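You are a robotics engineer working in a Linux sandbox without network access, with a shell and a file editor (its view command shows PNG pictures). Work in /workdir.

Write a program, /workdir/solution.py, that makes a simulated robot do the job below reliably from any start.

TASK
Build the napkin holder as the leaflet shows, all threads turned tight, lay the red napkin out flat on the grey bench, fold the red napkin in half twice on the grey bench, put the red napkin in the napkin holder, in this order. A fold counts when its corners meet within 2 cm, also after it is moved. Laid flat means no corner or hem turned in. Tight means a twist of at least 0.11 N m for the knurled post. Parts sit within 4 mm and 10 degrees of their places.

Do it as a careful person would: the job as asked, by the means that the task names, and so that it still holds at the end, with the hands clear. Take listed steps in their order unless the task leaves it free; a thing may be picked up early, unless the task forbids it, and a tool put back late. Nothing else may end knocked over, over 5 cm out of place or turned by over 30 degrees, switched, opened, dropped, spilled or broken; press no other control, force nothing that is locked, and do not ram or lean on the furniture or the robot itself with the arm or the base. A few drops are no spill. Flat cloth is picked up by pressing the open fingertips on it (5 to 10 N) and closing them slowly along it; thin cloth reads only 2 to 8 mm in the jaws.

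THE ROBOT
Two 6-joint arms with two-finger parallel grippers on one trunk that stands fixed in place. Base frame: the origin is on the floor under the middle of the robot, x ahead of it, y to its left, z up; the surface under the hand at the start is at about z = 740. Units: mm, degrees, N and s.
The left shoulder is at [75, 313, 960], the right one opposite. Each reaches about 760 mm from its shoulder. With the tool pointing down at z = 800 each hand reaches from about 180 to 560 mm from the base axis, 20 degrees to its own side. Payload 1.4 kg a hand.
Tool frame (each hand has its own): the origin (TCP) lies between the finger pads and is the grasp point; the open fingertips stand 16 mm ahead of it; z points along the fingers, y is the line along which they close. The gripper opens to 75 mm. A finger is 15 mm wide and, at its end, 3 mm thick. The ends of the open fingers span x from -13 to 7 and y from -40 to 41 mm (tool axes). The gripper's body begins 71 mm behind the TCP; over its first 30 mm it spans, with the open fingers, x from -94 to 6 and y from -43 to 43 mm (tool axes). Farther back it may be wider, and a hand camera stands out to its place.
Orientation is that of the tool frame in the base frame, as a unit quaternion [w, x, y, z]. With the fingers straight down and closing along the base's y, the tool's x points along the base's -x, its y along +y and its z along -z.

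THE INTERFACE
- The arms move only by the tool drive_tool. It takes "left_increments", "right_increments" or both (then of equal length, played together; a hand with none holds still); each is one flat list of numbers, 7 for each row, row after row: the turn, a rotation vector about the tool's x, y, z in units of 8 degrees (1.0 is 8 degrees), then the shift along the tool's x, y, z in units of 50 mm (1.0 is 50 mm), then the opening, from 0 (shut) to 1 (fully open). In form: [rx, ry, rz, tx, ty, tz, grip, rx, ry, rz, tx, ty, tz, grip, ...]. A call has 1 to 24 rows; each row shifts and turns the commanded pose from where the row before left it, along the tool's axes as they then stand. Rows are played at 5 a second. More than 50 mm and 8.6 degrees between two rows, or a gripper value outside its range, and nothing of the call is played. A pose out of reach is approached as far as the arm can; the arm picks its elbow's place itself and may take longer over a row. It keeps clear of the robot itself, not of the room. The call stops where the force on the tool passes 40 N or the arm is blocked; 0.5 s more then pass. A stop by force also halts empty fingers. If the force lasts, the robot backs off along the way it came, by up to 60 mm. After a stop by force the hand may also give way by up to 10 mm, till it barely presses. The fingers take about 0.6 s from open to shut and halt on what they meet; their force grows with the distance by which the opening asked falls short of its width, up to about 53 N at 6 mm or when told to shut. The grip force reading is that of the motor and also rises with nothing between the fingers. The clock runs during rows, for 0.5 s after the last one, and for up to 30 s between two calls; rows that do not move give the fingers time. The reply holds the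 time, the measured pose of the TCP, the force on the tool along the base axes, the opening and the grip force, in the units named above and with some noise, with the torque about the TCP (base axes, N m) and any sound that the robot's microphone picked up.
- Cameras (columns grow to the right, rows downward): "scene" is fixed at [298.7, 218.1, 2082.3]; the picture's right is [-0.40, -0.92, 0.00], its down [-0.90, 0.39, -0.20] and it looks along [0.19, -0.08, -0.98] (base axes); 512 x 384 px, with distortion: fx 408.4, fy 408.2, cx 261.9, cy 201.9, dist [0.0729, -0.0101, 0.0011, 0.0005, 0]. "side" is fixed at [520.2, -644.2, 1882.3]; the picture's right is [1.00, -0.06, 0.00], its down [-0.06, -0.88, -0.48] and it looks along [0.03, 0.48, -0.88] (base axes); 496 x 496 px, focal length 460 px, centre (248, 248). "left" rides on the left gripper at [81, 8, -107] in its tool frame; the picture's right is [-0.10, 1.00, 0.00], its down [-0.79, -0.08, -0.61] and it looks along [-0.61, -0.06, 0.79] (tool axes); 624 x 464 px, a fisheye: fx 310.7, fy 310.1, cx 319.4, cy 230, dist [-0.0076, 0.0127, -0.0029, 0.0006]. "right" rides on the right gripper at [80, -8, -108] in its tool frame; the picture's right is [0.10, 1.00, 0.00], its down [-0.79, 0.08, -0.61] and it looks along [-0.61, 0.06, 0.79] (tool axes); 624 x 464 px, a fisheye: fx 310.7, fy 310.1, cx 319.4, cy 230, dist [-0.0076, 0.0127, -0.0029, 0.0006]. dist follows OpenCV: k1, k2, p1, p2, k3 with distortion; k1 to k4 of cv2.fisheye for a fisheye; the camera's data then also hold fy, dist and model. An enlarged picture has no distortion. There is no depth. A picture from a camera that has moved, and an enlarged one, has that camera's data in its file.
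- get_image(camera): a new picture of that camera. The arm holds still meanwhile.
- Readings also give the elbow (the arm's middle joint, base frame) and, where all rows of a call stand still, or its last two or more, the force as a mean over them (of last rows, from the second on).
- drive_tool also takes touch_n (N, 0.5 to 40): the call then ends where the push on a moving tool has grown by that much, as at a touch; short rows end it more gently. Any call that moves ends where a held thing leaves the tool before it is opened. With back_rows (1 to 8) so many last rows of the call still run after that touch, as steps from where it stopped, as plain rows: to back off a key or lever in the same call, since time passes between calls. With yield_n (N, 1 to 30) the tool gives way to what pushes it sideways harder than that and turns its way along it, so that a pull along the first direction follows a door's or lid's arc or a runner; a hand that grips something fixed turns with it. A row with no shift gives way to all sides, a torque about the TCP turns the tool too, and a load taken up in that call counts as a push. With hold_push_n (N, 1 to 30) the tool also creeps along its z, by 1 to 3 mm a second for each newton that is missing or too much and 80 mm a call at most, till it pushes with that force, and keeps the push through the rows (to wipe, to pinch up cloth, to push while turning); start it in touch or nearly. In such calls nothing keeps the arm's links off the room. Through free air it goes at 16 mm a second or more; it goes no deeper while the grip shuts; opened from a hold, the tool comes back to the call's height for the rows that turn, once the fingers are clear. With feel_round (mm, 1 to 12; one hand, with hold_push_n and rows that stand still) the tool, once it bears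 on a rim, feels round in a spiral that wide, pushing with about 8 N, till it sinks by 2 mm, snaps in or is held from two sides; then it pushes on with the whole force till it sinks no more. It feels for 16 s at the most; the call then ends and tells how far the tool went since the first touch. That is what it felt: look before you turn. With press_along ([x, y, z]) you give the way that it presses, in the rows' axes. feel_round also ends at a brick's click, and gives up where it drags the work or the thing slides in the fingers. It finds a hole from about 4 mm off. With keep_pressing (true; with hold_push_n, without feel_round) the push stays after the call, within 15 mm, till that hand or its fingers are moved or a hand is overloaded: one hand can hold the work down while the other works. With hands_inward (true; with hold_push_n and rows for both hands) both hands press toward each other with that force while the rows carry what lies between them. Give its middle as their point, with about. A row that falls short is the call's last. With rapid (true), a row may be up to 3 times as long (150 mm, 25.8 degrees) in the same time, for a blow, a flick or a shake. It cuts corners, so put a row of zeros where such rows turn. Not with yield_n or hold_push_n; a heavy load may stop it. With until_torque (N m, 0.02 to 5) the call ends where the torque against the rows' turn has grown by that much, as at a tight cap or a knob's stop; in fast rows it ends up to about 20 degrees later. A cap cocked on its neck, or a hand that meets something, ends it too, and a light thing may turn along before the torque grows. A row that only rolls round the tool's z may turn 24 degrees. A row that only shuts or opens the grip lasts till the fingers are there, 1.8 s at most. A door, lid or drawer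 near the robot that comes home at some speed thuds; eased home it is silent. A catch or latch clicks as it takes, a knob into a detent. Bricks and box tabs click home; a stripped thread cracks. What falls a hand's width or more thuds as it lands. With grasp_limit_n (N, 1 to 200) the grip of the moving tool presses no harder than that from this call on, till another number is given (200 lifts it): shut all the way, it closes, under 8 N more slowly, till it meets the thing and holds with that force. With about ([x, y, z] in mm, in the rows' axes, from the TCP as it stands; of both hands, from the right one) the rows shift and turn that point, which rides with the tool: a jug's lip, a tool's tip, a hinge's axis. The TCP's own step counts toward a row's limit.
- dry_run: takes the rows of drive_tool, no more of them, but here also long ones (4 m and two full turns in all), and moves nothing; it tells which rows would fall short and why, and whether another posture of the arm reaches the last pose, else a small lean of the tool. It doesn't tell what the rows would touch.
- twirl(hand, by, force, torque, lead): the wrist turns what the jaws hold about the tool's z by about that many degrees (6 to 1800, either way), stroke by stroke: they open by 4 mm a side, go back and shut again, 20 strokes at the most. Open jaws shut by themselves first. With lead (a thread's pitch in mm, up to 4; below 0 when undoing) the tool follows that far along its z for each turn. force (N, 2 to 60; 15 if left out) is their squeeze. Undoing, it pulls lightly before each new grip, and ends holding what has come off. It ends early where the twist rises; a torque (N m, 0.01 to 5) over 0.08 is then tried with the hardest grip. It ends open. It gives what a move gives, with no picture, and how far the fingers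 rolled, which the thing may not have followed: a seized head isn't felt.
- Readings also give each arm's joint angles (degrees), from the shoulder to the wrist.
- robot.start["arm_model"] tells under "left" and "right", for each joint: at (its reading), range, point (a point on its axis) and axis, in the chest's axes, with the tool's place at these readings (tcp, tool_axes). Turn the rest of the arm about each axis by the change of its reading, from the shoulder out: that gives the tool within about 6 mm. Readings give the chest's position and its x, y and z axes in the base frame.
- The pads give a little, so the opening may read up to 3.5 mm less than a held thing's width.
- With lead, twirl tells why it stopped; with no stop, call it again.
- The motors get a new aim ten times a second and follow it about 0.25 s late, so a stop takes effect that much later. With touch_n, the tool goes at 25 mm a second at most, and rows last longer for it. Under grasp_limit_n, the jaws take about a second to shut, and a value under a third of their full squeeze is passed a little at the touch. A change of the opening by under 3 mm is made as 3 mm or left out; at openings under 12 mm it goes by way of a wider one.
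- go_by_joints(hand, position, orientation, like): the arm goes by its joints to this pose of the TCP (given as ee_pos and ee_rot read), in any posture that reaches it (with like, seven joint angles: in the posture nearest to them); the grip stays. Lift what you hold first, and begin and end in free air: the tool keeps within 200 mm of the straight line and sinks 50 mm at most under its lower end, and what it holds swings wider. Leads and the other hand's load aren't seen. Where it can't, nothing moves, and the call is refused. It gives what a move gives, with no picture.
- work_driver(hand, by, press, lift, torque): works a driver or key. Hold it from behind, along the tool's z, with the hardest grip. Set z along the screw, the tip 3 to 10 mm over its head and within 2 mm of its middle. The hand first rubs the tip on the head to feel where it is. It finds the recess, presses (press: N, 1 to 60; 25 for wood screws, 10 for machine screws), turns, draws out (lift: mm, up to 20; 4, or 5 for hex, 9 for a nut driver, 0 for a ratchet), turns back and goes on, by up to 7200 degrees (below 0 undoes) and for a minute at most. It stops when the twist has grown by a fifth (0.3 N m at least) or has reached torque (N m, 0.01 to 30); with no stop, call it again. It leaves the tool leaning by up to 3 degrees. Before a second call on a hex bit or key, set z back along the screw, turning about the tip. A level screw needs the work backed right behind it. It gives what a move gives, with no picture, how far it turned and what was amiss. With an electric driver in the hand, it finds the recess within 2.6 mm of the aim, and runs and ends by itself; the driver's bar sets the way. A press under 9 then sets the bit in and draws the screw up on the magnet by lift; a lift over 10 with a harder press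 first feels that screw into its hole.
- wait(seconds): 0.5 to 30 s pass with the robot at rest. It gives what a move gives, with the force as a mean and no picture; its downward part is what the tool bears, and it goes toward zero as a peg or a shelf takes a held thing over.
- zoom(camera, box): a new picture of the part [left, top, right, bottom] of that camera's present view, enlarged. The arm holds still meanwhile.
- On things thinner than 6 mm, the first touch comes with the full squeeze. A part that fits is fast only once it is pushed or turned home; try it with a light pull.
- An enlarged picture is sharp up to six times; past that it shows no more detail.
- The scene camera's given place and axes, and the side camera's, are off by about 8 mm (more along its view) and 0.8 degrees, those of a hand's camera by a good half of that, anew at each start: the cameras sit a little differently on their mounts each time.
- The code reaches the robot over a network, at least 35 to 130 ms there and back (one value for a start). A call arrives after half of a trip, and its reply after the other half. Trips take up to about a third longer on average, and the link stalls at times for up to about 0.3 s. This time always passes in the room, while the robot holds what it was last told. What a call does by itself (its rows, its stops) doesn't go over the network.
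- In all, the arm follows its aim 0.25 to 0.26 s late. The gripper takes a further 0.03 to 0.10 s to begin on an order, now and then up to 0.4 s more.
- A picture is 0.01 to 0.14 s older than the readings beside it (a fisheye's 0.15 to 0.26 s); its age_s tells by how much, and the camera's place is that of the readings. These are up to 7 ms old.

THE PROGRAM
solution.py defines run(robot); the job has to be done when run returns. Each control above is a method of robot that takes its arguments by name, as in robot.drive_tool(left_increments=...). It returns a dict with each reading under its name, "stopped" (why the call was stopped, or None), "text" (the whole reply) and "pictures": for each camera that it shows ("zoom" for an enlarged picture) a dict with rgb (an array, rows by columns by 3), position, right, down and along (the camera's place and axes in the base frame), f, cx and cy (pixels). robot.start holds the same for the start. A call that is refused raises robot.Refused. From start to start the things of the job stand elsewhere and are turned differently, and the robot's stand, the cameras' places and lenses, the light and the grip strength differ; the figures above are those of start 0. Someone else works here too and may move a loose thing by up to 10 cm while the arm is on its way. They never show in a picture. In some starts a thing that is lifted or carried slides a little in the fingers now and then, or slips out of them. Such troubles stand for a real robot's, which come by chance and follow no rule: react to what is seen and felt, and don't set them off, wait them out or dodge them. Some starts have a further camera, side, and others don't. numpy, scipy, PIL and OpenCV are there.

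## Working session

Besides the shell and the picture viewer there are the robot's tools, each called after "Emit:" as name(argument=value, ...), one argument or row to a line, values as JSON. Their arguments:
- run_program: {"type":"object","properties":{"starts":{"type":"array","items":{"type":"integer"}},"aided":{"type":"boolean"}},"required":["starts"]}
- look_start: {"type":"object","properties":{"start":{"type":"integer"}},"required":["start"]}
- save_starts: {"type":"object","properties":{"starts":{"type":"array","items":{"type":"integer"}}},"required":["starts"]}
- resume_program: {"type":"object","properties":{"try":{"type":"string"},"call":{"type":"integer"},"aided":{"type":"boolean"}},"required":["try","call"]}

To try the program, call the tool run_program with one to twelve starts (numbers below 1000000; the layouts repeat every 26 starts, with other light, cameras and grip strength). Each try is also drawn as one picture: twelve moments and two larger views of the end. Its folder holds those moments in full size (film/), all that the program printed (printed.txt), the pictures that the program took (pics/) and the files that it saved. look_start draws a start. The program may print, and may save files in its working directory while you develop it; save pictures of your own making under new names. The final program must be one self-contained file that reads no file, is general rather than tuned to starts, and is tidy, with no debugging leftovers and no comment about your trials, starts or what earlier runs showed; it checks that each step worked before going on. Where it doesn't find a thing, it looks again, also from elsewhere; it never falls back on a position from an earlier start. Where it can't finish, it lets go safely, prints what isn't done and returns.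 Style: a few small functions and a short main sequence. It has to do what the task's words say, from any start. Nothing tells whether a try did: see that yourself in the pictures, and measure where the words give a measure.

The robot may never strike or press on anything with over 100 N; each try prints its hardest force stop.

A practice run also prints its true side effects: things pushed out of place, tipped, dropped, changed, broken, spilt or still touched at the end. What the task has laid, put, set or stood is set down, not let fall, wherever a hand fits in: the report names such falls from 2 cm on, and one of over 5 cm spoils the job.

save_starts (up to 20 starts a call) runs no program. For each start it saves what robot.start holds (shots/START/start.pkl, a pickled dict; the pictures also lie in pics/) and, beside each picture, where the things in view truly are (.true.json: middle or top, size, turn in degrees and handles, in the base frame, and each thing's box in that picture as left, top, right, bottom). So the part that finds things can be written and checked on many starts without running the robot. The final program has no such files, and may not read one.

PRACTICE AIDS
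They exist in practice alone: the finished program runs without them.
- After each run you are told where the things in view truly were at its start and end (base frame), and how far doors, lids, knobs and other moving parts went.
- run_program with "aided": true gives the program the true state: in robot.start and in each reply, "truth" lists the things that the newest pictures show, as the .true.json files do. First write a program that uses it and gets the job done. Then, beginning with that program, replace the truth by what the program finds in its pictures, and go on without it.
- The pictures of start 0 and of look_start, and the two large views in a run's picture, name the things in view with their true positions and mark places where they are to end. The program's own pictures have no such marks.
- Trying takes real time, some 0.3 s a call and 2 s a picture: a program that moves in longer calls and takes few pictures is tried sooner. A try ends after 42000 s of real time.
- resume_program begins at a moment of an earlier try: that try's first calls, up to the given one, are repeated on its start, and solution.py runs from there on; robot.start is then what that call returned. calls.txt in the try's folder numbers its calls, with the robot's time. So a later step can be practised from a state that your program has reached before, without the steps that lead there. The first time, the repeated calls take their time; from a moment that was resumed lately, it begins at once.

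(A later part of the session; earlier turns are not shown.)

```bash
cd /workdir; cat src/d_survey.py src/e_parts.py
```

```text
# ---------------------------------------------------------------- finding the bench and boards, and calibrating

WIDE_SEARCH, NEAR_SEARCH, FINE_SEARCH = (50, 35, 25, 18, 12, 8, 5, 3, 2), (16, 11, 8, 5, 3, 2), (6, 4, 3, 2)


class Plan:
    """A picture redrawn as seen from straight above, for one height."""

    def __init__(self, view, z, low, high, cell):
        self.low, self.cell = np.asarray(low, float), cell
        self.points = np.dstack(np.meshgrid(np.arange(low[0], high[0], cell), np.arange(low[1], high[1], cell), [z], indexing="ij"))
        pixels = view.project(self.points)
        self.seen = view.inside(pixels)
        self.rgb = sample(view.rgb, pixels)
        self.logs = np.log(cv2.GaussianBlur(self.rgb.astype(np.float32), (0, 0), 0.8) + 20)

    def cells(self, points):
        return (np.asarray(points)[..., :2] - self.low) / self.cell

    def place(self, cells):
        return self.low + np.asarray(cells) * self.cell


def best_rectangle(plan, score, half, band, yaws):
    """The flat pose of the rectangle that has the highest scores just inside and the lowest just outside."""
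    span = int((norm(half) + band) / plan.cell) + 1
    grid = np.dstack(np.mgrid[-span:span + 1, -span:span + 1]) * plan.cell
    best = (-np.inf, None)
    for yaw in yaws:
        over = (np.abs(grid @ turn(Z, yaw)[:2, :2]) - half).max(-1)
        kernel = np.float32(-np.sign(over) * (np.abs(over) < band))
        match = cv2.filter2D(np.float32(score * plan.seen), -1, kernel, borderType=cv2.BORDER_CONSTANT)
        cell = np.unravel_index(match.argmax(), match.shape)
        if match[cell] > best[0]:
            best = (match[cell], flat_pose(*plan.place(cell), yaw))
    return best[1]


def within(points, centre, half):
    return (np.abs(carry(inv(centre), points)[..., :2]) < half).all(-1)


def find_bench(view):
    """The bench is a cooler grey than the walls and the floor."""
    plan = Plan(view, BENCH_Z, (-300, -1400), (1400, 1000), 10.0)
    light, warmth = plan.logs.mean(-1), plan.logs[..., 0] - plan.logs[..., 2]
    plain = plan.seen & (light > np.median(light[plan.seen]) - 0.45) & (np.abs(warmth - np.median(warmth[plan.seen])) < 0.2)
    around = ndimage.uniform_filter(warmth * plain, 21) / np.maximum(ndimage.uniform_filter(1.0 * plain, 21), 1e-3)
    return best_rectangle(plan, np.clip(around - warmth, -0.03, 0.03) * plain, BENCH_SIZE / 2, 50, range(-60, 61, 3))


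def bench_colours(plan, bench):
    """Redness, yellowness and lightness, relative to the bench's grey."""
    logs = plan.logs - np.median(plan.logs[plan.seen & within(plan.points, bench, BENCH_SIZE / 2)], axis=0)
    return logs[..., 0] - logs[..., 1], logs[..., 1] - logs[..., 2], logs.mean(-1)


def find_boards(room, view):
    """Rough poses of the holder and the parts board, but for turns that leave their outlines alike."""
    plan = Plan(view, BENCH_Z + 8, (-200, -1100), (1000, 900), 5.0)
    red, yellow, _ = bench_colours(plan, room.bench)
    wood = (yellow > 0.2) & (red > 0.05) & (red < 1.3 * yellow) & within(plan.points, room.bench, BENCH_SIZE / 2)
    holder = best_rectangle(plan, wood, np.full(2, HOLDER_HALF), 40, range(0, 90, 2))
    wood &= ~within(plan.points, holder, HOLDER_HALF + 20)
    return holder, best_rectangle(plan, wood, BOARD_HALF, 40, range(0, 180, 2))


def own_hand(view, camera):
    """The looking hand, as a screen that hides things."""
    return [(camera[:1], gripper(view.width))] if view.hand else []


def oriented(view, guess, turns, mark, look):
    """Of the turns of a board that look alike, the one with its mark where the picture has it."""
    options = [guess @ turn(Z, a) for a in turns]
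    scores = [np.sort(sample(tone(view, look), view.project(carry(t, mark))[None])[0])[-len(mark) // 3:].mean() for t in options]
    return options[int(np.argmax(scores))]


SLOT_MARK = box(np.linspace(-30, 30, 7), (SLOT_Y - 3, SLOT_Y, SLOT_Y + 3), (SLOT_TOP - 2,))
STAND_MARK = box(np.linspace(-30, 30, 7), (-132, -128, -124), (25, 35, 45))


def calibrate_mount(hand, views):
    """Find how the camera sits on the hand from the fingers' outlines."""
    mount = Unknown(hand.mount, 4.0, 0.3)
    if fit([Sight(v, [mount], [], gripper(v.width, "dark")) for v in views], [mount], WIDE_SEARCH[1:]) < 0.5:
        raise Failed(f"the {hand.name} camera does not show the fingers")
    hand.mount = mount.value


class Calibration:
    """Joint offsets of both arms, the scene camera's pose and the boards' places, from sightings of the boards."""

    def __init__(self, room, scene):
        self.room, self.scene, self.sightings = room, scene, []
        self.guesses = (room.holder, room.board, scene.pose)
        self.x = np.zeros(30)
        self.spread = np.r_[[0.7, 0.9, 0.9, 4, 3, 3, 18, 14, 8] * 2, [25, 25, 3] * 2, [6, 6, 9, 0.6, 0.6, 0.6]]

    def add(self, view, name, reaches=WIDE_SEARCH):
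        hand, shape = view.hand, {"holder": HOLDER, "board": BOARD}[name]
        camera = Unknown(view.tool if hand else view.pose, 15 if hand else 25, 4 if hand else 1.5)
        chain = [camera, hand.mount] if hand else [camera]
        sight = Sight(view, chain, [getattr(self.room, name)], shape, own_hand(view, chain))
        if fit([sight], [camera], reaches) < 0.55:
            return False
        slop = np.diag(np.square([0.8] * 3 + [0.15] * 3 if hand else [0.3] * 3 + [0.02] * 3))
        self.sightings.append((hand, hand and inverse(hand.side, hand.read), name, inv(getattr(self.room, name)) @ camera.value,
                               np.linalg.inv(np.linalg.cholesky(camera.covariance + slop))))
        self.solve()
        return True

    def unpack(self, x):
        x = x * self.spread
        arms = {hand: (x[9 * i:9 * i + 6], x[9 * i + 6:9 * i + 9]) for i, hand in enumerate(self.room.rig.hands)}
        boards = {name: self.guesses[i] @ flat_pose(*x[18 + 3 * i:21 + 3 * i], z=0) for i, name in enumerate(("holder", "board"))}
        return arms, boards, self.guesses[2] @ twist(x[24:])

    def errors(self, x):
        arms, boards, scene = self.unpack(x)
        out = [x]
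        for hand, joints, name, seen, weight in self.sightings:
            camera = moved(forward(hand.side, joints + arms[hand][0]), arms[hand][1]) if hand else scene
            error = weight @ untwist(inv(boards[name] @ seen) @ camera)
            out.append(error / (1 + error @ error / 25) ** 0.25)
        return np.concatenate(out)

    def solve(self):
        self.x = least_squares(self.errors, self.x, method="lm", xtol=1e-3, ftol=1e-3).x
        arms, boards, self.room.rig.scene_pose = self.unpack(self.x)
        self.room.holder, self.room.board = boards["holder"], boards["board"]
        for hand, (offsets, base) in arms.items():
            hand.offsets, hand.base = offsets, base


def varied_lookouts(room, hand, point, distances, count):
    """Poses that see the point from above, with joint angles as unlike each other as can be."""
    tools = lookouts(room, hand, point, distances, 880)
    steep = -gaze_of(hand, tools, point)[:, 2] if len(tools) else np.zeros(0)
    tools = tools[steep > min(0.75, steep.max(initial=0) - 0.1)]
    joints, chosen = hand.joints(tools) * [2, 1, 1, 1, 1, 0.5], []
    gaps = np.full(len(tools), np.inf)
    while len(chosen) < min(count, len(tools)):
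        chosen.append(int(gaps.argmax()) if chosen else int(norm(joints - joints.mean(0)).argmin()))
        gaps = np.minimum(gaps, norm(joints - joints[chosen[-1]]))
    return tools[sorted(chosen, key=lambda i: joints[i, 5])]


def survey(room):
    """Find the bench, the holder and the parts board, and calibrate arms and cameras on them."""
    rig = room.rig
    room.bench = find_bench(View(rig.robot.start["pictures"]["scene"]))
    for hand in rig.hands:
        travel(room, hand, shift(240, 130 * hand.side, 990) @ turn(Z, -25 * hand.side) @ DOWN, JAW_SPAN)
    scene = rig.overview()
    room.holder, room.board = find_boards(room, scene)
    room.holder = oriented(rig.zoom(scene, carry(room.holder, HOLDER[0].points)), room.holder, (0, 90, 180, 270), SLOT_MARK, "dark")
    room.board = oriented(rig.zoom(scene, carry(room.board, BOARD[0].points * 1.1)), room.board, (0, 180), STAND_MARK, "teal")
    calibration = Calibration(room, scene)
    for name in ("holder", "board"):
        calibration.add(rig.zoom(scene, carry(getattr(room, name), box((-170, 170), (-170, 170), (0,)))), name, WIDE_SEARCH[2:])
        scene.pose = rig.scene_pose
    rest(room, *rig.hands)
    for hand, own, far in ((rig.right, "holder", "board"), (rig.left, "board", "holder")):
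        views = [look_at(room, hand, at(getattr(room, own)), 380, lowest=900)]
        for opening in (40, JAW_SPAN):
            hand.jaws(opening)
            views.append(hand.picture())
        calibrate_mount(hand, views)
        good = 0
        for name, distances, count in ((own, (300, 400), 6), (far, (450, 560), 2)):
            for tool in varied_lookouts(room, hand, at(getattr(room, name)), distances, count):
                travel(room, hand, tool)
                good += calibration.add(hand.picture(), name, WIDE_SEARCH if good < 3 else NEAR_SEARCH)
        if good < 3:
            raise Failed(f"the {hand.name} camera does not show the boards")
        rest(room, hand)
    return calibration


# ---------------------------------------------------------------- the parts

def grips_along(place, width, spins=(0,), leans=(0,), depth=4.0):
    """(Tool pose, width) pairs that close across a rod or edge running along the place's y, `depth` ahead of the TCP."""
    return [(place @ turn(Y, spin) @ turn(X, lean) @ turn(Z, yaw) @ DOWN @ shift(z=-depth), width)
            for spin in spins for lean in leans for yaw in (90, -90)]


class Kind:
    """A sort of part. Its frame has its foot at the origin and z up as it stands in the holder."""

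    def __init__(self, name, solids, hulls, grips, last_grips, turns, rests, mouth):
        self.name, self.solids, self.hulls, self.rests, self.mouth = name, solids, hulls, rests, mouth
        self.look, self.points = solids[0].look, np.concatenate([s.points for s in solids])
        self.middle = (self.points.min(0) + self.points.max(0)) / 2
        self.grips, self.widths = np.array([g for g, _ in last_grips + grips]), np.array([w for _, w in last_grips + grips])
        self.last = len(last_grips)
        self.turns = np.array([turn(Z, a) for a in turns])
        self.balls = np.array([[*carry(centre, p), max(radius, 3)] for centre, half, radius in hulls
                               for p in box(*(np.linspace(-h, h, int(h / 6) + 1 + (h > 3)) * (h > 3) for h in half))])


def post_kind():
    solids = [Solid(rod((0, 0, 0), (0, 0, 42), 7.8), "dark"), Solid(rod((0, 0, 42), (0, 0, 55.8), 12.3), "dark")]
    hulls = [(shift(z=24), (0, 0, 16), 8), (shift(z=49), (0, 0, 0), 13)]
    spins = range(0, 360, 15)
    grips = [g for z in (12, 24) for g in grips_along(shift(z=z) @ turn(X, 90), 15.6, spins, (0, 15, -15, 30, -30, 45, -45), 9)]
    grips += grips_along(shift(z=48) @ turn(X, 90), 24.8, spins, (0, -20, 20, -40), 7)
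    last = [(shift(z=52) @ turn(Z, a) @ DOWN, 24.8) for a in spins]
    rests = [shift(z=13) @ turn(Y, 85) @ shift(z=-28), shift(z=2), shift(z=58) @ turn(Y, 180)]
    return Kind("post", solids, hulls, grips, last, spins, rests, STUD_TOP - HOLDER_TOP)


def rail_kind():
    bend = np.radians(np.linspace(0, 90, 5))
    half = np.r_[[[0, SOCKET_Y, 0]], np.c_[0 * bend, SOCKET_Y - 14 + 14 * np.cos(bend), 42 + 14 * np.sin(bend)]]
    wire = np.r_[half, half[::-1] * [1, -1, 1]]
    solids = [Solid(rod(a, b, 2.9, 10), "dark") for a, b in zip(wire, wire[1:])]
    hulls = [(shift(z=56), (0, 76, 0), 3)] + [(shift(y=y, z=27), (0, 0, 24), 3) for y in (-SOCKET_Y, SOCKET_Y)]
    grips = [g for y in (-52, 52) for g in grips_along(shift(y=y, z=56), 6, (0, 20, -20, 40, -40), (0, 20, -20, 35, -35, 50, -50))]
    grips += [g for y in (-52, 52) for g in grips_along(shift(y=y, z=56), 6, (90, -90, 70, -70, 110, -110), (0, 20, -20, 35, -35), 13)]
    last = grips_along(shift(z=56), 6, (0, 12, -12, 24, -24, 36, -36), (0, 15, -15, 30, -30))
    rests = [shift(z=3) @ turn(Y, 90) @ shift(z=-28)]
    return Kind("rail", solids, hulls, grips, last, (0, 180), rests, SOCKET_TOP - HOLDER_TOP)


def plate_kind():
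    solids = [Solid(box((-2, 2), (-35, 35), (0, 40)), "teal")]
    hulls = [(shift(z=20), (0, 33, 18), 2)]
    grips = [g for s in (1, -1) for g in grips_along(shift(y=25 * s, z=32), 4, (0,), np.array((0, 15, 30, 45, 60, 75)) * -s, 10)]
    grips += [g for y in (-24, 24) for g in grips_along(shift(y=y, z=20), 40, (90, -90), (0, 15, -15, 30, -30), 14)]
    last = [g for y in (0, 8, -8) for g in grips_along(shift(y=y, z=30), 4, (0,), (0, 15, -15, 30, -30, 45, -45), 6)]
    rests = [shift(z=2) @ turn(Y, 90) @ shift(z=-20)]
    return Kind("name plate", solids, hulls, grips, last, (0, 180), rests, SLOT_TOP - HOLDER_TOP)


POST, RAIL, PLATE = post_kind(), rail_kind(), plate_kind()


class Part:
    """One part: where it is, and its seat in the holder's frame."""

    def __init__(self, kind, seat, where=None):
        self.kind, self.seat, self.pose, self.balls = kind, seat, where, kind.balls
        self.fast = False

    def blocks(self):
        return [Block(self.pose @ centre, half, radius) for centre, half, radius in self.kind.hulls]

    @property
    def middle(self):
        return carry(self.pose, self.kind.middle)


def list_parts(room):
    """The parts in the leaflet's order; rails and plate stand in their places on the board."""
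    posts = [Part(POST, shift(x, STUD_Y, HOLDER_TOP)) for x in (-STUD_X, STUD_X)]
    rails = [Part(RAIL, shift(s * SOCKET_X, 0, HOLDER_TOP), room.board @ shift(35 * s, 59, BOARD_TOP)) for s in (1, -1)]
    plate = Part(PLATE, shift(0, SLOT_Y, HOLDER_TOP) @ turn(Z, 90), room.board @ shift(0, -128, BOARD_TOP) @ turn(Z, 90))
    room.parts = posts + rails + [plate]


# ---------------------------------------------------------------- finding the parts and what else is on the bench

def shaded(plan, view, balls):
    """The cells of a plan that balls hide from the camera."""
    mask, camera = np.zeros(plan.seen.shape, np.uint8), at(view.pose)
    for ball in balls[balls[:, 2] < camera[2] - 30]:
        scale = (plan.points[0, 0, 2] - camera[2]) / (ball[2] - camera[2])
        row, column = plan.cells(camera + (ball[:3] - camera) * scale)
        cv2.circle(mask, (int(column), int(row)), int((ball[3] * 1.15 + 3) * scale / plan.cell), 1, -1)
    return mask > 0


def bench_plan(room, view, z, cell):
    """A plan of the bench top, in which what the arms hide counts as unseen."""
    corners = carry(room.bench, box(*np.outer(BENCH_SIZE / 2, (-1, 1)), (0,)))
    shown = view.on_level(box((0, view.size[0] - 1), (0, view.size[1] - 1), (0,))[:, :2], z) if view.hand is None else corners
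    plan = Plan(view, z, np.maximum(corners.min(0), shown.min(0)), np.minimum(corners.max(0), shown.max(0)), cell)
    arms = np.concatenate([arm_balls(hand, hand.pose) for hand in room.rig.hands if hand is not view.hand])
    plan.seen &= within(plan.points, room.bench, BENCH_SIZE / 2 - 4) & ~shaded(plan, view, arms)
    return plan


def disc(radius):
    return cv2.getStructuringElement(cv2.MORPH_ELLIPSE, (2 * int(radius) + 1,) * 2)


def heap_blocks(plan, mask, height):
    """Boxes round the large patches of a mask."""
    mask = cv2.morphologyEx(cv2.morphologyEx(np.uint8(mask), cv2.MORPH_CLOSE, disc(16 / plan.cell)), cv2.MORPH_OPEN, disc(20 / plan.cell))
    blocks = []
    for contour in cv2.findContours(mask, cv2.RETR_EXTERNAL, cv2.CHAIN_APPROX_SIMPLE)[0]:
        if cv2.contourArea(contour) * plan.cell ** 2 > 6000:
            middle, size, angle = cv2.minAreaRect(np.float32(plan.place(contour[:, 0, ::-1])))
            blocks.append(Block(flat_pose(*middle, angle), (*(np.array(size) / 2 - 25), height - 30), 30))
    return blocks


def find_clutter(room):
    """Note the napkin's heap and whatever else stands on the bench as obstacles."""
    plan = bench_plan(room, room.rig.overview(), BENCH_Z, 5.0)
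    room.grey = np.median(plan.logs[plan.seen], 0)
    red, yellow, light = bench_colours(plan, room.bench)
    rough = ndimage.maximum_filter(light, 3) - ndimage.minimum_filter(light, 3)
    free = ndimage.binary_erosion(plan.seen, iterations=4) & ~within(plan.points, room.holder, HOLDER_HALF + 15)
    free &= ~within(plan.points, room.board, BOARD_HALF + 15)
    napkin, teal = free & (red > 0.3) & (red > 1.8 * yellow), free & (red < -0.2)
    others = free & ((np.hypot(red, yellow) > 0.2) | (rough > 0.22)) & ~ndimage.binary_dilation(napkin | teal, iterations=5)
    room.heap = heap_blocks(plan, napkin, 60)
    room.clutter = heap_blocks(plan, teal, 90) + heap_blocks(plan, others, 280)


def template(kind, lying, ray, cell):
    """Weights that are positive on a part's outline as seen along a ray, and negative just round it."""
    span = int((np.ptp(kind.points, axis=0).max() / 2 + 30) / cell)
    mask = np.zeros((2 * span + 1,) * 2, np.uint8)
    for solid in kind.solids:
        points = carry(lying, solid.points)
        flat = points[:, :2] - np.outer(points[:, 2] - 10, ray[:2] / ray[2])
        cv2.fillConvexPoly(mask, cv2.convexHull(np.int32(16 * (flat[:, ::-1] / cell + span))), 1, shift=4)
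    band = cv2.dilate(mask, disc(9 / cell)) - cv2.dilate(mask, disc(2 / cell))
    return np.float32(mask / mask.sum() - band / band.sum())


def spot(room, part, view):
    """The likeliest pose of a part that lies loose in a picture, and how well it matches, up to 1."""
    kind, plan = part.kind, bench_plan(room, view, BENCH_Z + 10, 1.5)
    logs = plan.logs - room.grey
    red = logs[..., 0] - logs[..., 1]
    score = np.clip(-red / 0.25, 0, 1) if kind.look == "teal" else np.clip(-3 * logs.mean(-1) - 1.5, 0, 1) * (np.abs(red) < 0.25)
    known = [other for other in room.parts if other is not part and other.pose is not None and other.kind is kind]
    slot = place_balls(room.holder, np.c_[SLOT_MARK, np.full(len(SLOT_MARK), 10)])
    score *= plan.seen & ~shaded(plan, view, np.concatenate([slot] + [place_balls(p.pose, p.balls) for p in known]))
    best = (0.0, None)
    for lying in (turn(Z, yaw) @ rest for i, rest in enumerate(kind.rests) for yaw in range(0, 1 if i else 360, 8)):
        match = cv2.filter2D(np.float32(score), -1, template(kind, lying, view.pose[:3, 2], plan.cell), borderType=cv2.BORDER_CONSTANT)
        cell = np.unravel_index(match.argmax(), match.shape)
        if match[cell] > best[0]:
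            best = (match[cell], flat_pose(*plan.place(cell), 0) @ lying)
    return best


def screens(room, view, camera, but):
    """What may hide a part from a camera: the hands, the boards' fittings and the other parts."""
    out = [([room.holder], HOLDER[1:]), ([room.board], BOARD[1:])] + own_hand(view, camera)
    out += [([hand.pose], gripper(hand.width)) for hand in room.rig.hands if view.hand and hand is not view.hand]
    return out + [([p.pose], p.kind.solids) for p in room.parts if p is not but and p.pose is not None and not room.holds(p)]


def measure(room, part, view, mm, degrees):
    """Correct a part's pose from a picture and its enlargement; tells whether the part was seen there."""
    kind = part.kind
    near = room.rig.zoom(view, carry(part.pose, kind.middle + (kind.points - kind.middle) * 1.1 + 2 * mm * np.sign(kind.points - kind.middle)), 104 if view.hand else 86)
    guess = Unknown(part.pose @ pose(kind.middle), mm, degrees)
    camera = [view.tool, view.hand.mount] if view.hand else [view.pose]
    sight = Sight(near, camera, [guess, pose(-kind.middle)], kind.solids, screens(room, near, camera, part))
    reach = 2 * mm * near.focal[0] / norm(part.middle - at(view.pose))
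    share = fit([sight], [guess], np.geomspace(np.clip(reach, 6, 90), 2, 9))
    trace(sight, f"{kind.name} {share:.2f}")
    if share > 0.6:
        part.pose = guess.value @ pose(-kind.middle)
    return share > 0.6


def search(room, part):
    """Find a loose part: first round where it was, then all over the bench, last with the hands' cameras."""
    rig, last = room.rig, room.board if part.pose is None else part.pose
    part.pose = None
    tiles = carry(room.bench, box((-200, 160), (-380, 0, 380), (0,)))
    for by_hand, centre in itertools.product((False, True), [at(last), *tiles]):
        if by_hand:
            hand = rig.left if centre[1] > 0 else rig.right
            view = look_at(room, hand, centre * [1, 1, 0] + BENCH_Z * Z, 330)
        else:
            park(room, *rig.hands)
            view = rig.zoom(rig.overview(), centre * [1, 1, 0] + box((-230, 230), (-230, 230), (BENCH_Z,)))
        match, part.pose = spot(room, part, view)
        print("   spot", part.kind.name, round(match, 2), part.pose is not None and part.middle)
        if match > 0.5 and measure(room, part, view if by_hand else rig.overview(), 5, 12):
            return
        part.pose = None
    raise Failed(f"a {part.kind.name} is nowhere to be seen")
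```

```bash
cd /workdir; cat src/g_cloth.py src/h_handling.py src/i_drape.py tests/common.py tests/find1.py tests/fling1.py tests/fold3.py
```

```text
# ---------------------------------------------------------------- seeing the napkin

CLOTH_Z = BENCH_Z + 2


class Cloth:
    """The napkin's outline on the bench, as seen in one picture."""

    def __init__(self, room, view, z=CLOTH_Z, cell=1.0):
        corners = view.on_level(box((0, view.size[0] - 1), (0, view.size[1] - 1), (0,))[:, :2], z)
        self.plan = plan = Plan(view, z, np.maximum(corners.min(0)[:2], (0, -900)), np.minimum(corners.max(0)[:2], (1000, 600)), cell)
        logs = plan.logs - room.grey
        self.red = red = (logs[..., 0] - logs[..., 1]) * plan.seen
        yellow = logs[..., 1] - logs[..., 2]
        strong = np.uint8((red > 0.4) & (red > 1.8 * yellow))
        strong = cv2.morphologyEx(strong, cv2.MORPH_OPEN, disc(1.5 / cell))
        mask = cv2.morphologyEx(strong, cv2.MORPH_CLOSE, disc(14 / cell))
        mask |= cv2.dilate(mask, disc(5 / cell)) & cv2.morphologyEx(np.uint8((red > 0.1) & (red > yellow)), cv2.MORPH_OPEN, disc(2 / cell)) & (logs.mean(-1) > -0.1) & (red < 0.3)
        contours = cv2.findContours(mask, cv2.RETR_EXTERNAL, cv2.CHAIN_APPROX_NONE)[0]
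        if not contours:
            raise Failed("the napkin is not in sight")
        contour = max(contours, key=cv2.contourArea)
        self.mask = cv2.drawContours(np.zeros_like(mask), [contour], 0, 1, -1)
        self.depth = cv2.distanceTransform(self.mask, cv2.DIST_L2, 5) * cell
        self.area = self.mask.sum() * cell ** 2
        line = plan.place(contour[:, 0, ::-1])
        gone = np.r_[0, np.cumsum(norm(np.diff(ndimage.gaussian_filter1d(line, 2, axis=0, mode="wrap"), axis=0)))]
        self.outline = np.stack([np.interp(np.arange(0, gone[-1]), gone, c) for c in line.T], -1)
        self.centre = plan.place(np.argwhere(self.mask).mean(0))

    def read(self, image, points):
        cells = self.plan.cells(points)[..., ::-1]
        return sample(np.float32(image), cells.reshape(-1, 1, 2)).reshape(cells.shape[:-1])

    def tips(self, arm=26):
        """The outline's outward kinks: (place, direction inward, angle)."""
        ahead, behind = (unit(np.roll(self.outline, s, 0) - self.outline) for s in (-arm, arm))
        angle = np.degrees(np.arccos(np.clip((ahead * behind).sum(1), -1, 1)))
        inward = unit(ahead + behind)
        angle[self.read(self.mask, self.outline + 8 * inward) < 0.5] = 180
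        found = []
        for i in np.flatnonzero((angle == ndimage.minimum_filter1d(angle, arm, mode="wrap")) & (angle < 150)):
            sides = [np.take(self.outline, i + s * np.arange(5, arm + 4), 0, mode="wrap") for s in (1, -1)]
            ways = [unit(side[-8:].mean(0) - side[:8].mean(0)) for side in sides]
            meet = np.linalg.lstsq(np.c_[ways[0], -ways[1]], sides[1].mean(0) - sides[0].mean(0), rcond=None)[0]
            place = sides[0].mean(0) + meet[0] * ways[0]
            if norm(place - self.outline[i]) < 7:
                found.append((place, unit(ways[0] + ways[1]), np.degrees(np.arccos(ways[0] @ ways[1]))))
            else:
                found.append((self.outline[i], inward[i], angle[i]))
        return found


# ---------------------------------------------------------------- handling the napkin

FINGER_END = 16.0
ARM_STIFFNESS = 0.55  # N per mm


def leaning(hand, point, pitch, wrist):
    """The tool pose at a point, leaning outward by `pitch`, with the last two joints at `wrist`."""
    local = turn(Y, -pitch) @ turn(X, hand.side * (wrist[0] + hand.offsets[4] - 90)) @ turn(Z, hand.side * (wrist[1] + hand.offsets[5])) @ DOWN
    reach, offset = point - hand.base - shoulder(hand.side), local[:3, :3] @ WRIST_IN_TOOL
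    return pose(point, turn(Z, heading(reach) + np.degrees(np.arcsin(np.clip(offset[1] / norm(reach[:2]), -1, 1)))) @ local)


def pitch_of(hand, tool):
    q = hand.joints(tool) + hand.offsets
    return 180 - q[1:4].sum()


def upright(hand, point, wrist=None, pitch=0.0, slack=4.0):
    """The reachable tool pose at a point whose outward lean is nearest to `pitch`."""
    wrist = hand.joints(hand.aim)[4:] if wrist is None else wrist
    pitches = sorted(np.arange(-60, 140, 2.5), key=lambda p: abs(p - pitch))
    tools = np.array([leaning(hand, point, p, wrist) for p in pitches])
    room = hand.slack(tools)
    return tools[np.argmax(room >= min(slack, room.max()))]


def pinch_poses(hand, point, across):
    """Reachable tool poses that set both fingertips on a point of the bench, the most upright first."""
    tools = np.array([shift(point[0], point[1], CLOTH_Z) @ turn(Z, heading(across) + yaw) @ turn(Y, lean) @ DOWN @ shift(z=-FINGER_END)
                      for lean in (0, -10, 10, -20, 20, -30, 30, -40, 40) for yaw in (-90, 90)])
    return tools[hand.slack(tools) > 3]


def pinch(room, hand, tool, opening=30.0, press=7.0, steps=5):
    """Press the open fingertips on the cloth and close them."""
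    travel(room, hand, moved(tool, 45 * Z), opening)
    hand.go(moved(tool, 6 * Z), 20)
    hand.settle(moved(tool, 6 * Z), 2.0, 2)
    hand.nudge(-8 * Z, 8)
    aim = hand.aim
    widths = [opening] * 3 + list(np.linspace(opening, 0, steps + 1)[1:]) + [0] * 3
    room.rig.drive({hand: [(aim @ shift(0.05 * (i % 2)), w) for i, w in enumerate(widths)]}, hold_push_n=press)
    hand.command = hand.read @ shift(z=press / ARM_STIFFNESS)


def resync(*hands):
    for hand in hands:
        hand.command = hand.read.copy()


def sweep(rig, stops, step=30.0, **options):
    """Move hands together through poses, given as equally long lists."""
    paths = {hand: [] for hand in stops}
    last = {hand: hand.aim for hand in stops}
    for goals in zip(*stops.values()):
        count = max(len(hand.line(goal, step, last[hand])) for hand, goal in zip(stops, goals))
        for hand, goal in zip(stops, goals):
            paths[hand] += [(blend(last[hand], goal, (i + 1) / count), hand.opening) for i in range(count)]
            last[hand] = goal
    return rig.drive(paths, **options)


def tow(rig, ways, wrists=None, pitch=0.0, step=30.0):
    """Carry pinched cloth along polygons, one for each hand; on the first leg the hands turn to `wrists` and `pitch`."""
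    stops = {hand: np.r_[[at(hand.aim)], way] for hand, way in ways.items()}
    gone = np.r_[0, np.cumsum(np.max([norm(np.diff(way, axis=0)) for way in stops.values()], 0) + 1e-3)]
    marks = np.concatenate([np.linspace(a, b, int((b - a) / step) + 2)[1:] for a, b in zip(gone, gone[1:])])
    for hand, way in stops.items():
        points = np.stack([np.interp(marks, gone, c) for c in way.T], -1)
        first = np.r_[hand.joints(hand.aim)[4:], pitch_of(hand, hand.aim)]
        last = np.r_[wrists[hand] if wrists else first[:2], first[2] if pitch is None else pitch]
        angles = first + np.minimum(marks / gone[1], 1)[:, None] * (last - first)
        stops[hand] = [upright(hand, p, a[:2], a[2]) for p, a in zip(points, angles)]
    return sweep(rig, stops, step + 5)


def park(room, *hands):
    for hand in hands:
        travel(room, hand, shift(190, 470 * hand.side, 980) @ turn(Z, 30 * hand.side) @ DOWN)


def let_go(room, *hands, opening=30.0):
    room.rig.drive({hand: [(hand.aim, opening)] * 2 + [(p, opening) for p in hand.line(upright(hand, at(hand.aim) + 70 * Z, pitch=pitch_of(hand, hand.aim)), 25)] for hand in hands})


NAPKIN = 360.0


def pinch_places(cloth, tip, opening):
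    """(middle, closing direction) of the pinch nearest to a tip that has both fingertips on the cloth."""
    place, inward = tip[:2]
    across = np.array([-inward[1], inward[0]])
    spots = place + np.array([a * inward + b * across for a in range(6, 70, 2) for b in range(-20, 21, 2)])
    depth = np.minimum(*(cloth.read(cloth.depth, spots + s * opening / 2 * across) for s in (1, -1)))
    cost = norm(spots - place) + 1000 * (depth < 5)
    return spots[cost.argmin()], across


def stretch(rig, most, lag=11.0):
    """Move the hands apart till the cloth between them is taut; returns their distance."""
    way = unit((at(rig.left.aim) - at(rig.right.aim)) * [1, 1, 0])

    def spans():
        return [(at(a) - at(b)) @ way for a, b in ((rig.left.aim, rig.right.aim), (rig.left.pose, rig.right.pose))]

    def widen(by):
        sweep(rig, {hand: [moved(hand.aim, hand.side * by / 2 * way)] for hand in rig.hands}, 10)

    widen(8)
    rest_lag = np.subtract(*spans())
    while spans()[0] < most:
        widen(min(24, most + 1 - spans()[0]))
        print('      stretch', np.round(spans(), 1), rig.left.force @ way, rig.right.force @ way, rig.left.width, rig.right.width)
        if np.subtract(*spans()) - rest_lag > lag:
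            widen(spans()[1] - spans()[0])
            break
    return spans()[1]


SIDEWAYS = attitudes((45, 60, 75, 90, 105), 15)


def snatch_poses(room, hand, point, run_up=70.0):
    """Reachable, free tool poses that come at a point in the air from the side."""
    tools = SIDEWAYS.copy()
    tools[:, :3, 3] = point
    tools = tools[(hand.slack(tools) > 4) & (hand.slack(tools @ shift(z=-run_up)) > 3)]
    return tools[np.minimum(room.clearance(hand, tools, JAW_SPAN), room.clearance(hand, tools @ shift(z=-run_up), JAW_SPAN)) > 5]


# ---------------------------------------------------------------- carrying the napkin by a ridge
# A ridge's pose lies on the bench under its middle, with y along the ridge and x toward the cloth that trails.

FINGERTIPS = np.array([0.0, 0.0, FINGER_END])
LEANS = np.arange(0, 101, 2.5)


def within_reach(hand, tools, most=14.0, slack=5.0):
    """The tool poses, leaning outward about the fingertips as far as the reach needs, by `most` from one to the next."""
    tools = np.asarray(tools)
    tips = tools[:, :3, 3] + tools[:, :3, :3] @ FINGERTIPS
    axes = unit(np.cross((tips - shoulder(hand.side)) * [1, 1, 0], Z))

    def leant(leans):
        turns = Rotation.from_rotvec((axes * leans[..., None]).reshape(-1, 3), degrees=True).as_matrix()
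        out = np.tile(tools, (len(leans), 1, 1, 1))
        out[..., :3, :3] = turns.reshape(len(leans), -1, 3, 3) @ tools[:, :3, :3]
        out[..., :3, 3] = tips - out[..., :3, :3] @ FINGERTIPS
        return out

    room = hand.slack(leant(LEANS[:, None]))
    need = LEANS[np.argmax(room >= np.minimum(slack, room.max(0)), 0)]
    order = np.arange(len(need))
    return leant((need - most * np.abs(order[:, None] - order)).max(1)[None])[0]


def ridge_grips(place):
    """Tool poses in a ridge's frame that pinch it at a place along it."""
    return [shift(y=place) @ turn(X, lean) @ turn(Z, yaw) @ DOWN @ pose(-FINGERTIPS)
            for lean in (0, 10, -10, 20, -20, 30, -30) for yaw in (90, -90)]


def drape_stops(start, end, depth):
    """Ridge poses that lift cloth to hang `depth` long and bring it over its place, and those that then pull it out."""
    hang = end @ shift(depth + 20)
    lift = [start @ shift(z=0.5 * depth)] + [blend(start, hang, share) @ shift(z=depth + 25) @ turn(Y, -15 * share) for share in (0, 0.33, 0.67, 1)]
    pull = [end @ shift(x * depth + 5, 0, z * depth) @ turn(Y, -lead)
            for x, z, lead in ((1.08, 0.92, 15), (0.6, 0.81, 18), (0.23, 0.47, 22), (0.07, 0.21, 26), (-0.02, 0.06, 30))]
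    return lift, pull


def plan_drape(room, start, end, span, depth):
    """For each hand the pinch and the poses that follow, chosen for reach and room; and the margin that is left."""
    lift, pull = drape_stops(start, end, depth)
    best = (-np.inf, None)
    for ends in ((1, -1), (-1, 1)):
        ways = []
        for hand, sign in zip(room.rig.hands, ends):
            ways.append([])
            for grip in ridge_grips(sign * span / 2):
                pinch = start @ shift(z=CLOTH_Z - BENCH_Z) @ grip
                if hand.slack(pinch) > 3:
                    tools = np.r_[[pinch], within_reach(hand, [stop @ grip for stop in lift + pull])]
                    margin = min(hand.slack(tools).min(), room.clearance(hand, tools + 8 * (shift(z=1) - np.eye(4)), 40, other=False).min() - 2)
                    ways[-1].append((margin, tools))
        for (a, left), (b, right) in itertools.product(*ways):
            if min(a, b) > max(best[0], -10):
                margin = min(a, b, hands_apart(room.rig, left, right).min() - 10)
                if margin > best[0] + 0.3:
                    best = (margin, dict(zip(room.rig.hands, (left, right))))
    return best


def hands_apart(rig, lefts, rights, width=40.0):
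    """The gap between the two arms, for pairs of tool poses."""
    gaps = []
    for tools in zip(lefts, rights):
        a, b = (arm_balls(hand, tool, width) for hand, tool in zip(rig.hands, tools))
        a, b = a[a[:, 3] > 7], b[b[:, 3] > 7]
        gaps.append((norm(a[:, None, :3] - b[:, :3]) - a[:, 3:] - b[:, 3]).min())
    return np.array(gaps)
def down(p, yaw, pitch=0.0):
    return pose(p, turn(Y, pitch) @ turn(Z, yaw) @ DOWN)
def report(room, name):
    park(room, *room.rig.hands); see(room, name); tc, o = true_corners(room); say(name, o, tc.round().tolist()); checkpoint(room, name); clock(room, name)
    return tc
def corners(room, what=''):
    tc, o = true_corners(room); say(what, o, tc.round().astype(int).tolist()); return tc
def sidez(room, name, pts):
    v = room.rig.picture('side'); u = np.clip(v.project(pts), 0, 495); a = u.min(0) - 10; b = u.max(0) + 10
    keep(View(room.rig.robot.zoom(camera='side', box=[int(max(a[0], 0)), int(max(a[1], 0)), int(min(b[0], 496)), int(min(b[1], 496))])['pictures']['zoom']), name)
def snapshot(h, name):
    keep(h.rig.zoom(h.picture(), carry(h.pose, box((-25, 25), (-50, 50), (16,)))), name)
def pinches(room, tools, opening, press, watch=None, rock=0.0, step=5.0, lift=True, cycles=1):
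    rig = room.rig
    for h, t in tools.items(): travel(room, h, moved(t, 30 * Z), opening)
    sweep(rig, {h: [moved(t, 4 * Z)] for h, t in tools.items()}, 20); rig.settle({h: moved(t, 4 * Z) for h, t in tools.items()}, 1.5, 2)
    base = {h: moved(h.aim, -6 * Z) for h in tools}
    def aim(h, share=1.0, a=0.0): return h.pushing(rocked(base[h], a), -share * press * Z, TIP)
    rig.drive({h: [(aim(h, s, rock * s), opening) for s in (0, 0.3, 0.6, 1, 1)] for h in tools})
    e1 = {h: untwist(inv(t) @ h.pose) for h, t in tools.items()}; f = {h: h.force for h in tools}
    if watch:
        for h in tools: snapshot(h, watch + h.name[0] + 'a')
    ws = list(np.linspace(opening, 0, int(round(opening / step)) + 1)[1:]); ws = [w for w in ws if w > 11]
    rocks = rock * np.cos(np.linspace(0, np.pi * cycles, len(ws) + 1)[1:])
    rig.drive({h: [(aim(h, 1, a) @ shift(0.6 * (i % 2)), v) for i, (v, a) in enumerate(zip(ws + [0, 0], [*rocks, 0, 0]))] for h in tools})
    for h, t in tools.items():
        if watch: snapshot(h, watch + h.name[0] + 'c')
        say(h.name, at(t)[:2].round(), 'o', opening, 'p', press, 'rock', rock, 'w', h.width); print(f[h], e1[h], untwist(inv(t) @ h.pose))
    ok = [h.width > 0.3 for h in tools]
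    if not lift: rig.drive({h: [(aim(h) @ shift(0.6 * (i % 2)), v) for i, v in enumerate(np.linspace(13, opening, 4))] for h in tools})
    sweep(rig, {h: [base[h], moved(base[h], 30 * Z)] for h in tools}, 15)
    return ok
def hem_tool(h, p, across):
    t = pinch_poses(h, p, across); t = t[t[:, 2, 2] < t[0, 2, 2] + 0.001]
    return t[np.argmax(h.slack(t))]
def yaw_of(t): return heading(-t[:3, 0])
TIP = np.array([0, 0, 16.])
def rocked(t, a): return t @ pose(TIP) @ turn(X, a) @ pose(-TIP)
def gaps(tc): return [round(float(norm(tc[a] - tc[b]))) for a, b in itertools.combinations(range(4), 2)]
def dry(rig, goals, opening=40):
    rows = {}
    for h, g in goals.items():
        s = untwist(inv(h.command) @ h.motors(g)); rows[h.name + '_increments'] = [float(v) for v in [*(s[3:] / 8), *(s[:3] / 50), opening / 75]]
    return rig.robot.dry_run(**rows)['text']
def tip_pose(p, yaw, lean): return shift(p[0], p[1], CLOTH_Z) @ turn(Z, yaw) @ turn(Y, -lean) @ DOWN @ shift(z=-FINGER_END)
def drape(room, plan, name, opening=40):
    rig = room.rig
    if not all(pinches(room, {h: t[0] for h, t in plan.items()}, opening, 12)): return False
    sweep(rig, {h: t[1:6] for h, t in plan.items()}, 40); rig.update(robot_of(rig).wait(seconds=1)); tc = corners(room, 'hang'); sidez(room, name + 'side', np.r_[tc, [at(h.pose) for h in plan]])
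    sweep(rig, {h: t[6:7] for h, t in plan.items()})
    r = rig.drive({h: [(p, 0) for p in t[7:10]] for h, t in plan.items()}, rapid=True)
    sweep(rig, {h: t[10:] for h, t in plan.items()}); corners(room, f'down {r} {[h.width for h in plan]}')
    rig.drive({h: [(h.aim, 14), (h.aim @ shift(z=-15), 22), (h.aim @ shift(z=-40), 22)] for h in plan})
    sweep(rig, {h: [moved(h.aim, 40 * Z)] for h in plan})
    return True
def robot_of(rig): return rig.robot
def tell(plan):
    say([(h.name, at(t[0])[:2].round().tolist(), round(heading(t[0][:3, 0])), [round(float(np.degrees(np.arccos(-p[2, 2])))) for p in t[[0, 5, -1]]], round(float(h.slack(t).min()))) for h, t in plan.items()])
@guard
def run(robot):
    room = surveyed(robot); rig = room.rig
    park(room, *rig.hands); find_clutter(room); list_parts(room)
    say('clutter', [(b.centre[:2].round().tolist(), b.half.round().tolist()) for b in room.heap + room.clutter])
    for part in room.parts[2:]: say(part.kind.name, measure(room, part, rig.overview(), 3, 4), truth_of(room, part))
    for part in room.parts[:2]:
        search(room, part); say(truth_of(room, part))
    checkpoint(room, 'found'); clock(room, 'found')
@guard
def run(robot):
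    room, _ = restore(robot, '027_start2', 278); rig = room.rig
    R, L = rig.right, rig.left
    front, yc = lane(room); span = 355; H = 330
    def both(x, z): return {h: leaned(h, down((front + x, yc + h.side * span / 2, BENCH_Z + z), -90 * h.side, -0.12 * z), 8) for h in rig.hands}
    def go(*keys, step=30): return sweep(rig, {h: [both(*k)[h] for k in keys] for h in rig.hands}, step)
    def fling(name, keys, tail):
        go((200, 260), (keys[0][0] - 60, 390), (keys[0][0], 370), step=45); rig.update(robot.wait(seconds=1.0)); go(keys[0], step=15); rig.update(robot.wait(seconds=0.5)); corners(room, 'hang')
        t0 = rig.reply['time']; r = rig.drive({h: [(p, 0) for p in lean_path(h, [down((front + x, yc + h.side * span / 2, BENCH_Z + z), -90 * h.side, -0.12 * z) for x, z in keys], 14, 8)[1:]] for h in rig.hands}, rapid=True)
        corners(room, f'{name} {r} {rig.reply["time"] - t0:.1f}'); go(*tail); corners(room, f'   {L.width} {R.width}'); see(room, name)
    fling('f1', [(450, 345), (320, 335), (195, 265), (105, 150), (60, 70)], [(40, 60)])
    fling('f2', [(450, 345), (400, 345), (280, 310), (170, 220), (90, 120), (60, 70)], [(40, 60)])
    fling('f3', [(450, 345), (380, 335), (310, 305), (240, 262), (175, 200), (115, 135), (60, 70)], [(40, 60)])
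    fling('f4', [(400, 345), (265, 310), (160, 210), (85, 100)], [(40, 60)])
    checkpoint(room, 'down')
    go((30, 45), (42, 25), (52, 18), step=12); snapshot(L, 'l0'); snapshot(R, 'r0')
    rig.drive({h: [(moved(h.aim, -w / 2 * X), w) for w in (13, 26, 40, 55)] for h in rig.hands})
    sweep(rig, {h: [moved(h.aim, 60 * Z)] for h in rig.hands})
    report(room, 's3')
@guard
def run(robot):
    room, _ = restore(robot, '030_start2', 334); rig = room.rig
    R, L = rig.right, rig.left
    front, yc = lane(room); tc = corners(room)[:, :2]
    e = unit(tc[0] + tc[3] - tc[1] - tc[2]); flat = flat_pose(*tc.mean(0), heading(e) - 90)
    m, plan = plan_drape(room, flat, flat_pose(front + 200, 40, -90) @ shift(-92), 340, 184); say(m); tell(plan)
    if not drape(room, plan, 'f1'): return
    tc = report(room, 'fold1'); say(gaps(tc)); tc = tc[:, :2]
    c = see(room); rect = cv2.minAreaRect(np.float32(c.outline)); say(rect)
    a = rect[2] + (0 if rect[1][0] > rect[1][1] else 90); strip = flat_pose(*rect[0], (a + 90) % 180 - 90)
    m, plan = plan_drape(room, strip, flat_pose(front + 40, 40, 0), min(rect[1]) - 28, 184); say(m); tell(plan)
    if not drape(room, plan, 'f2', 44): return
    tc = report(room, 'fold2'); say(gaps(tc))
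```

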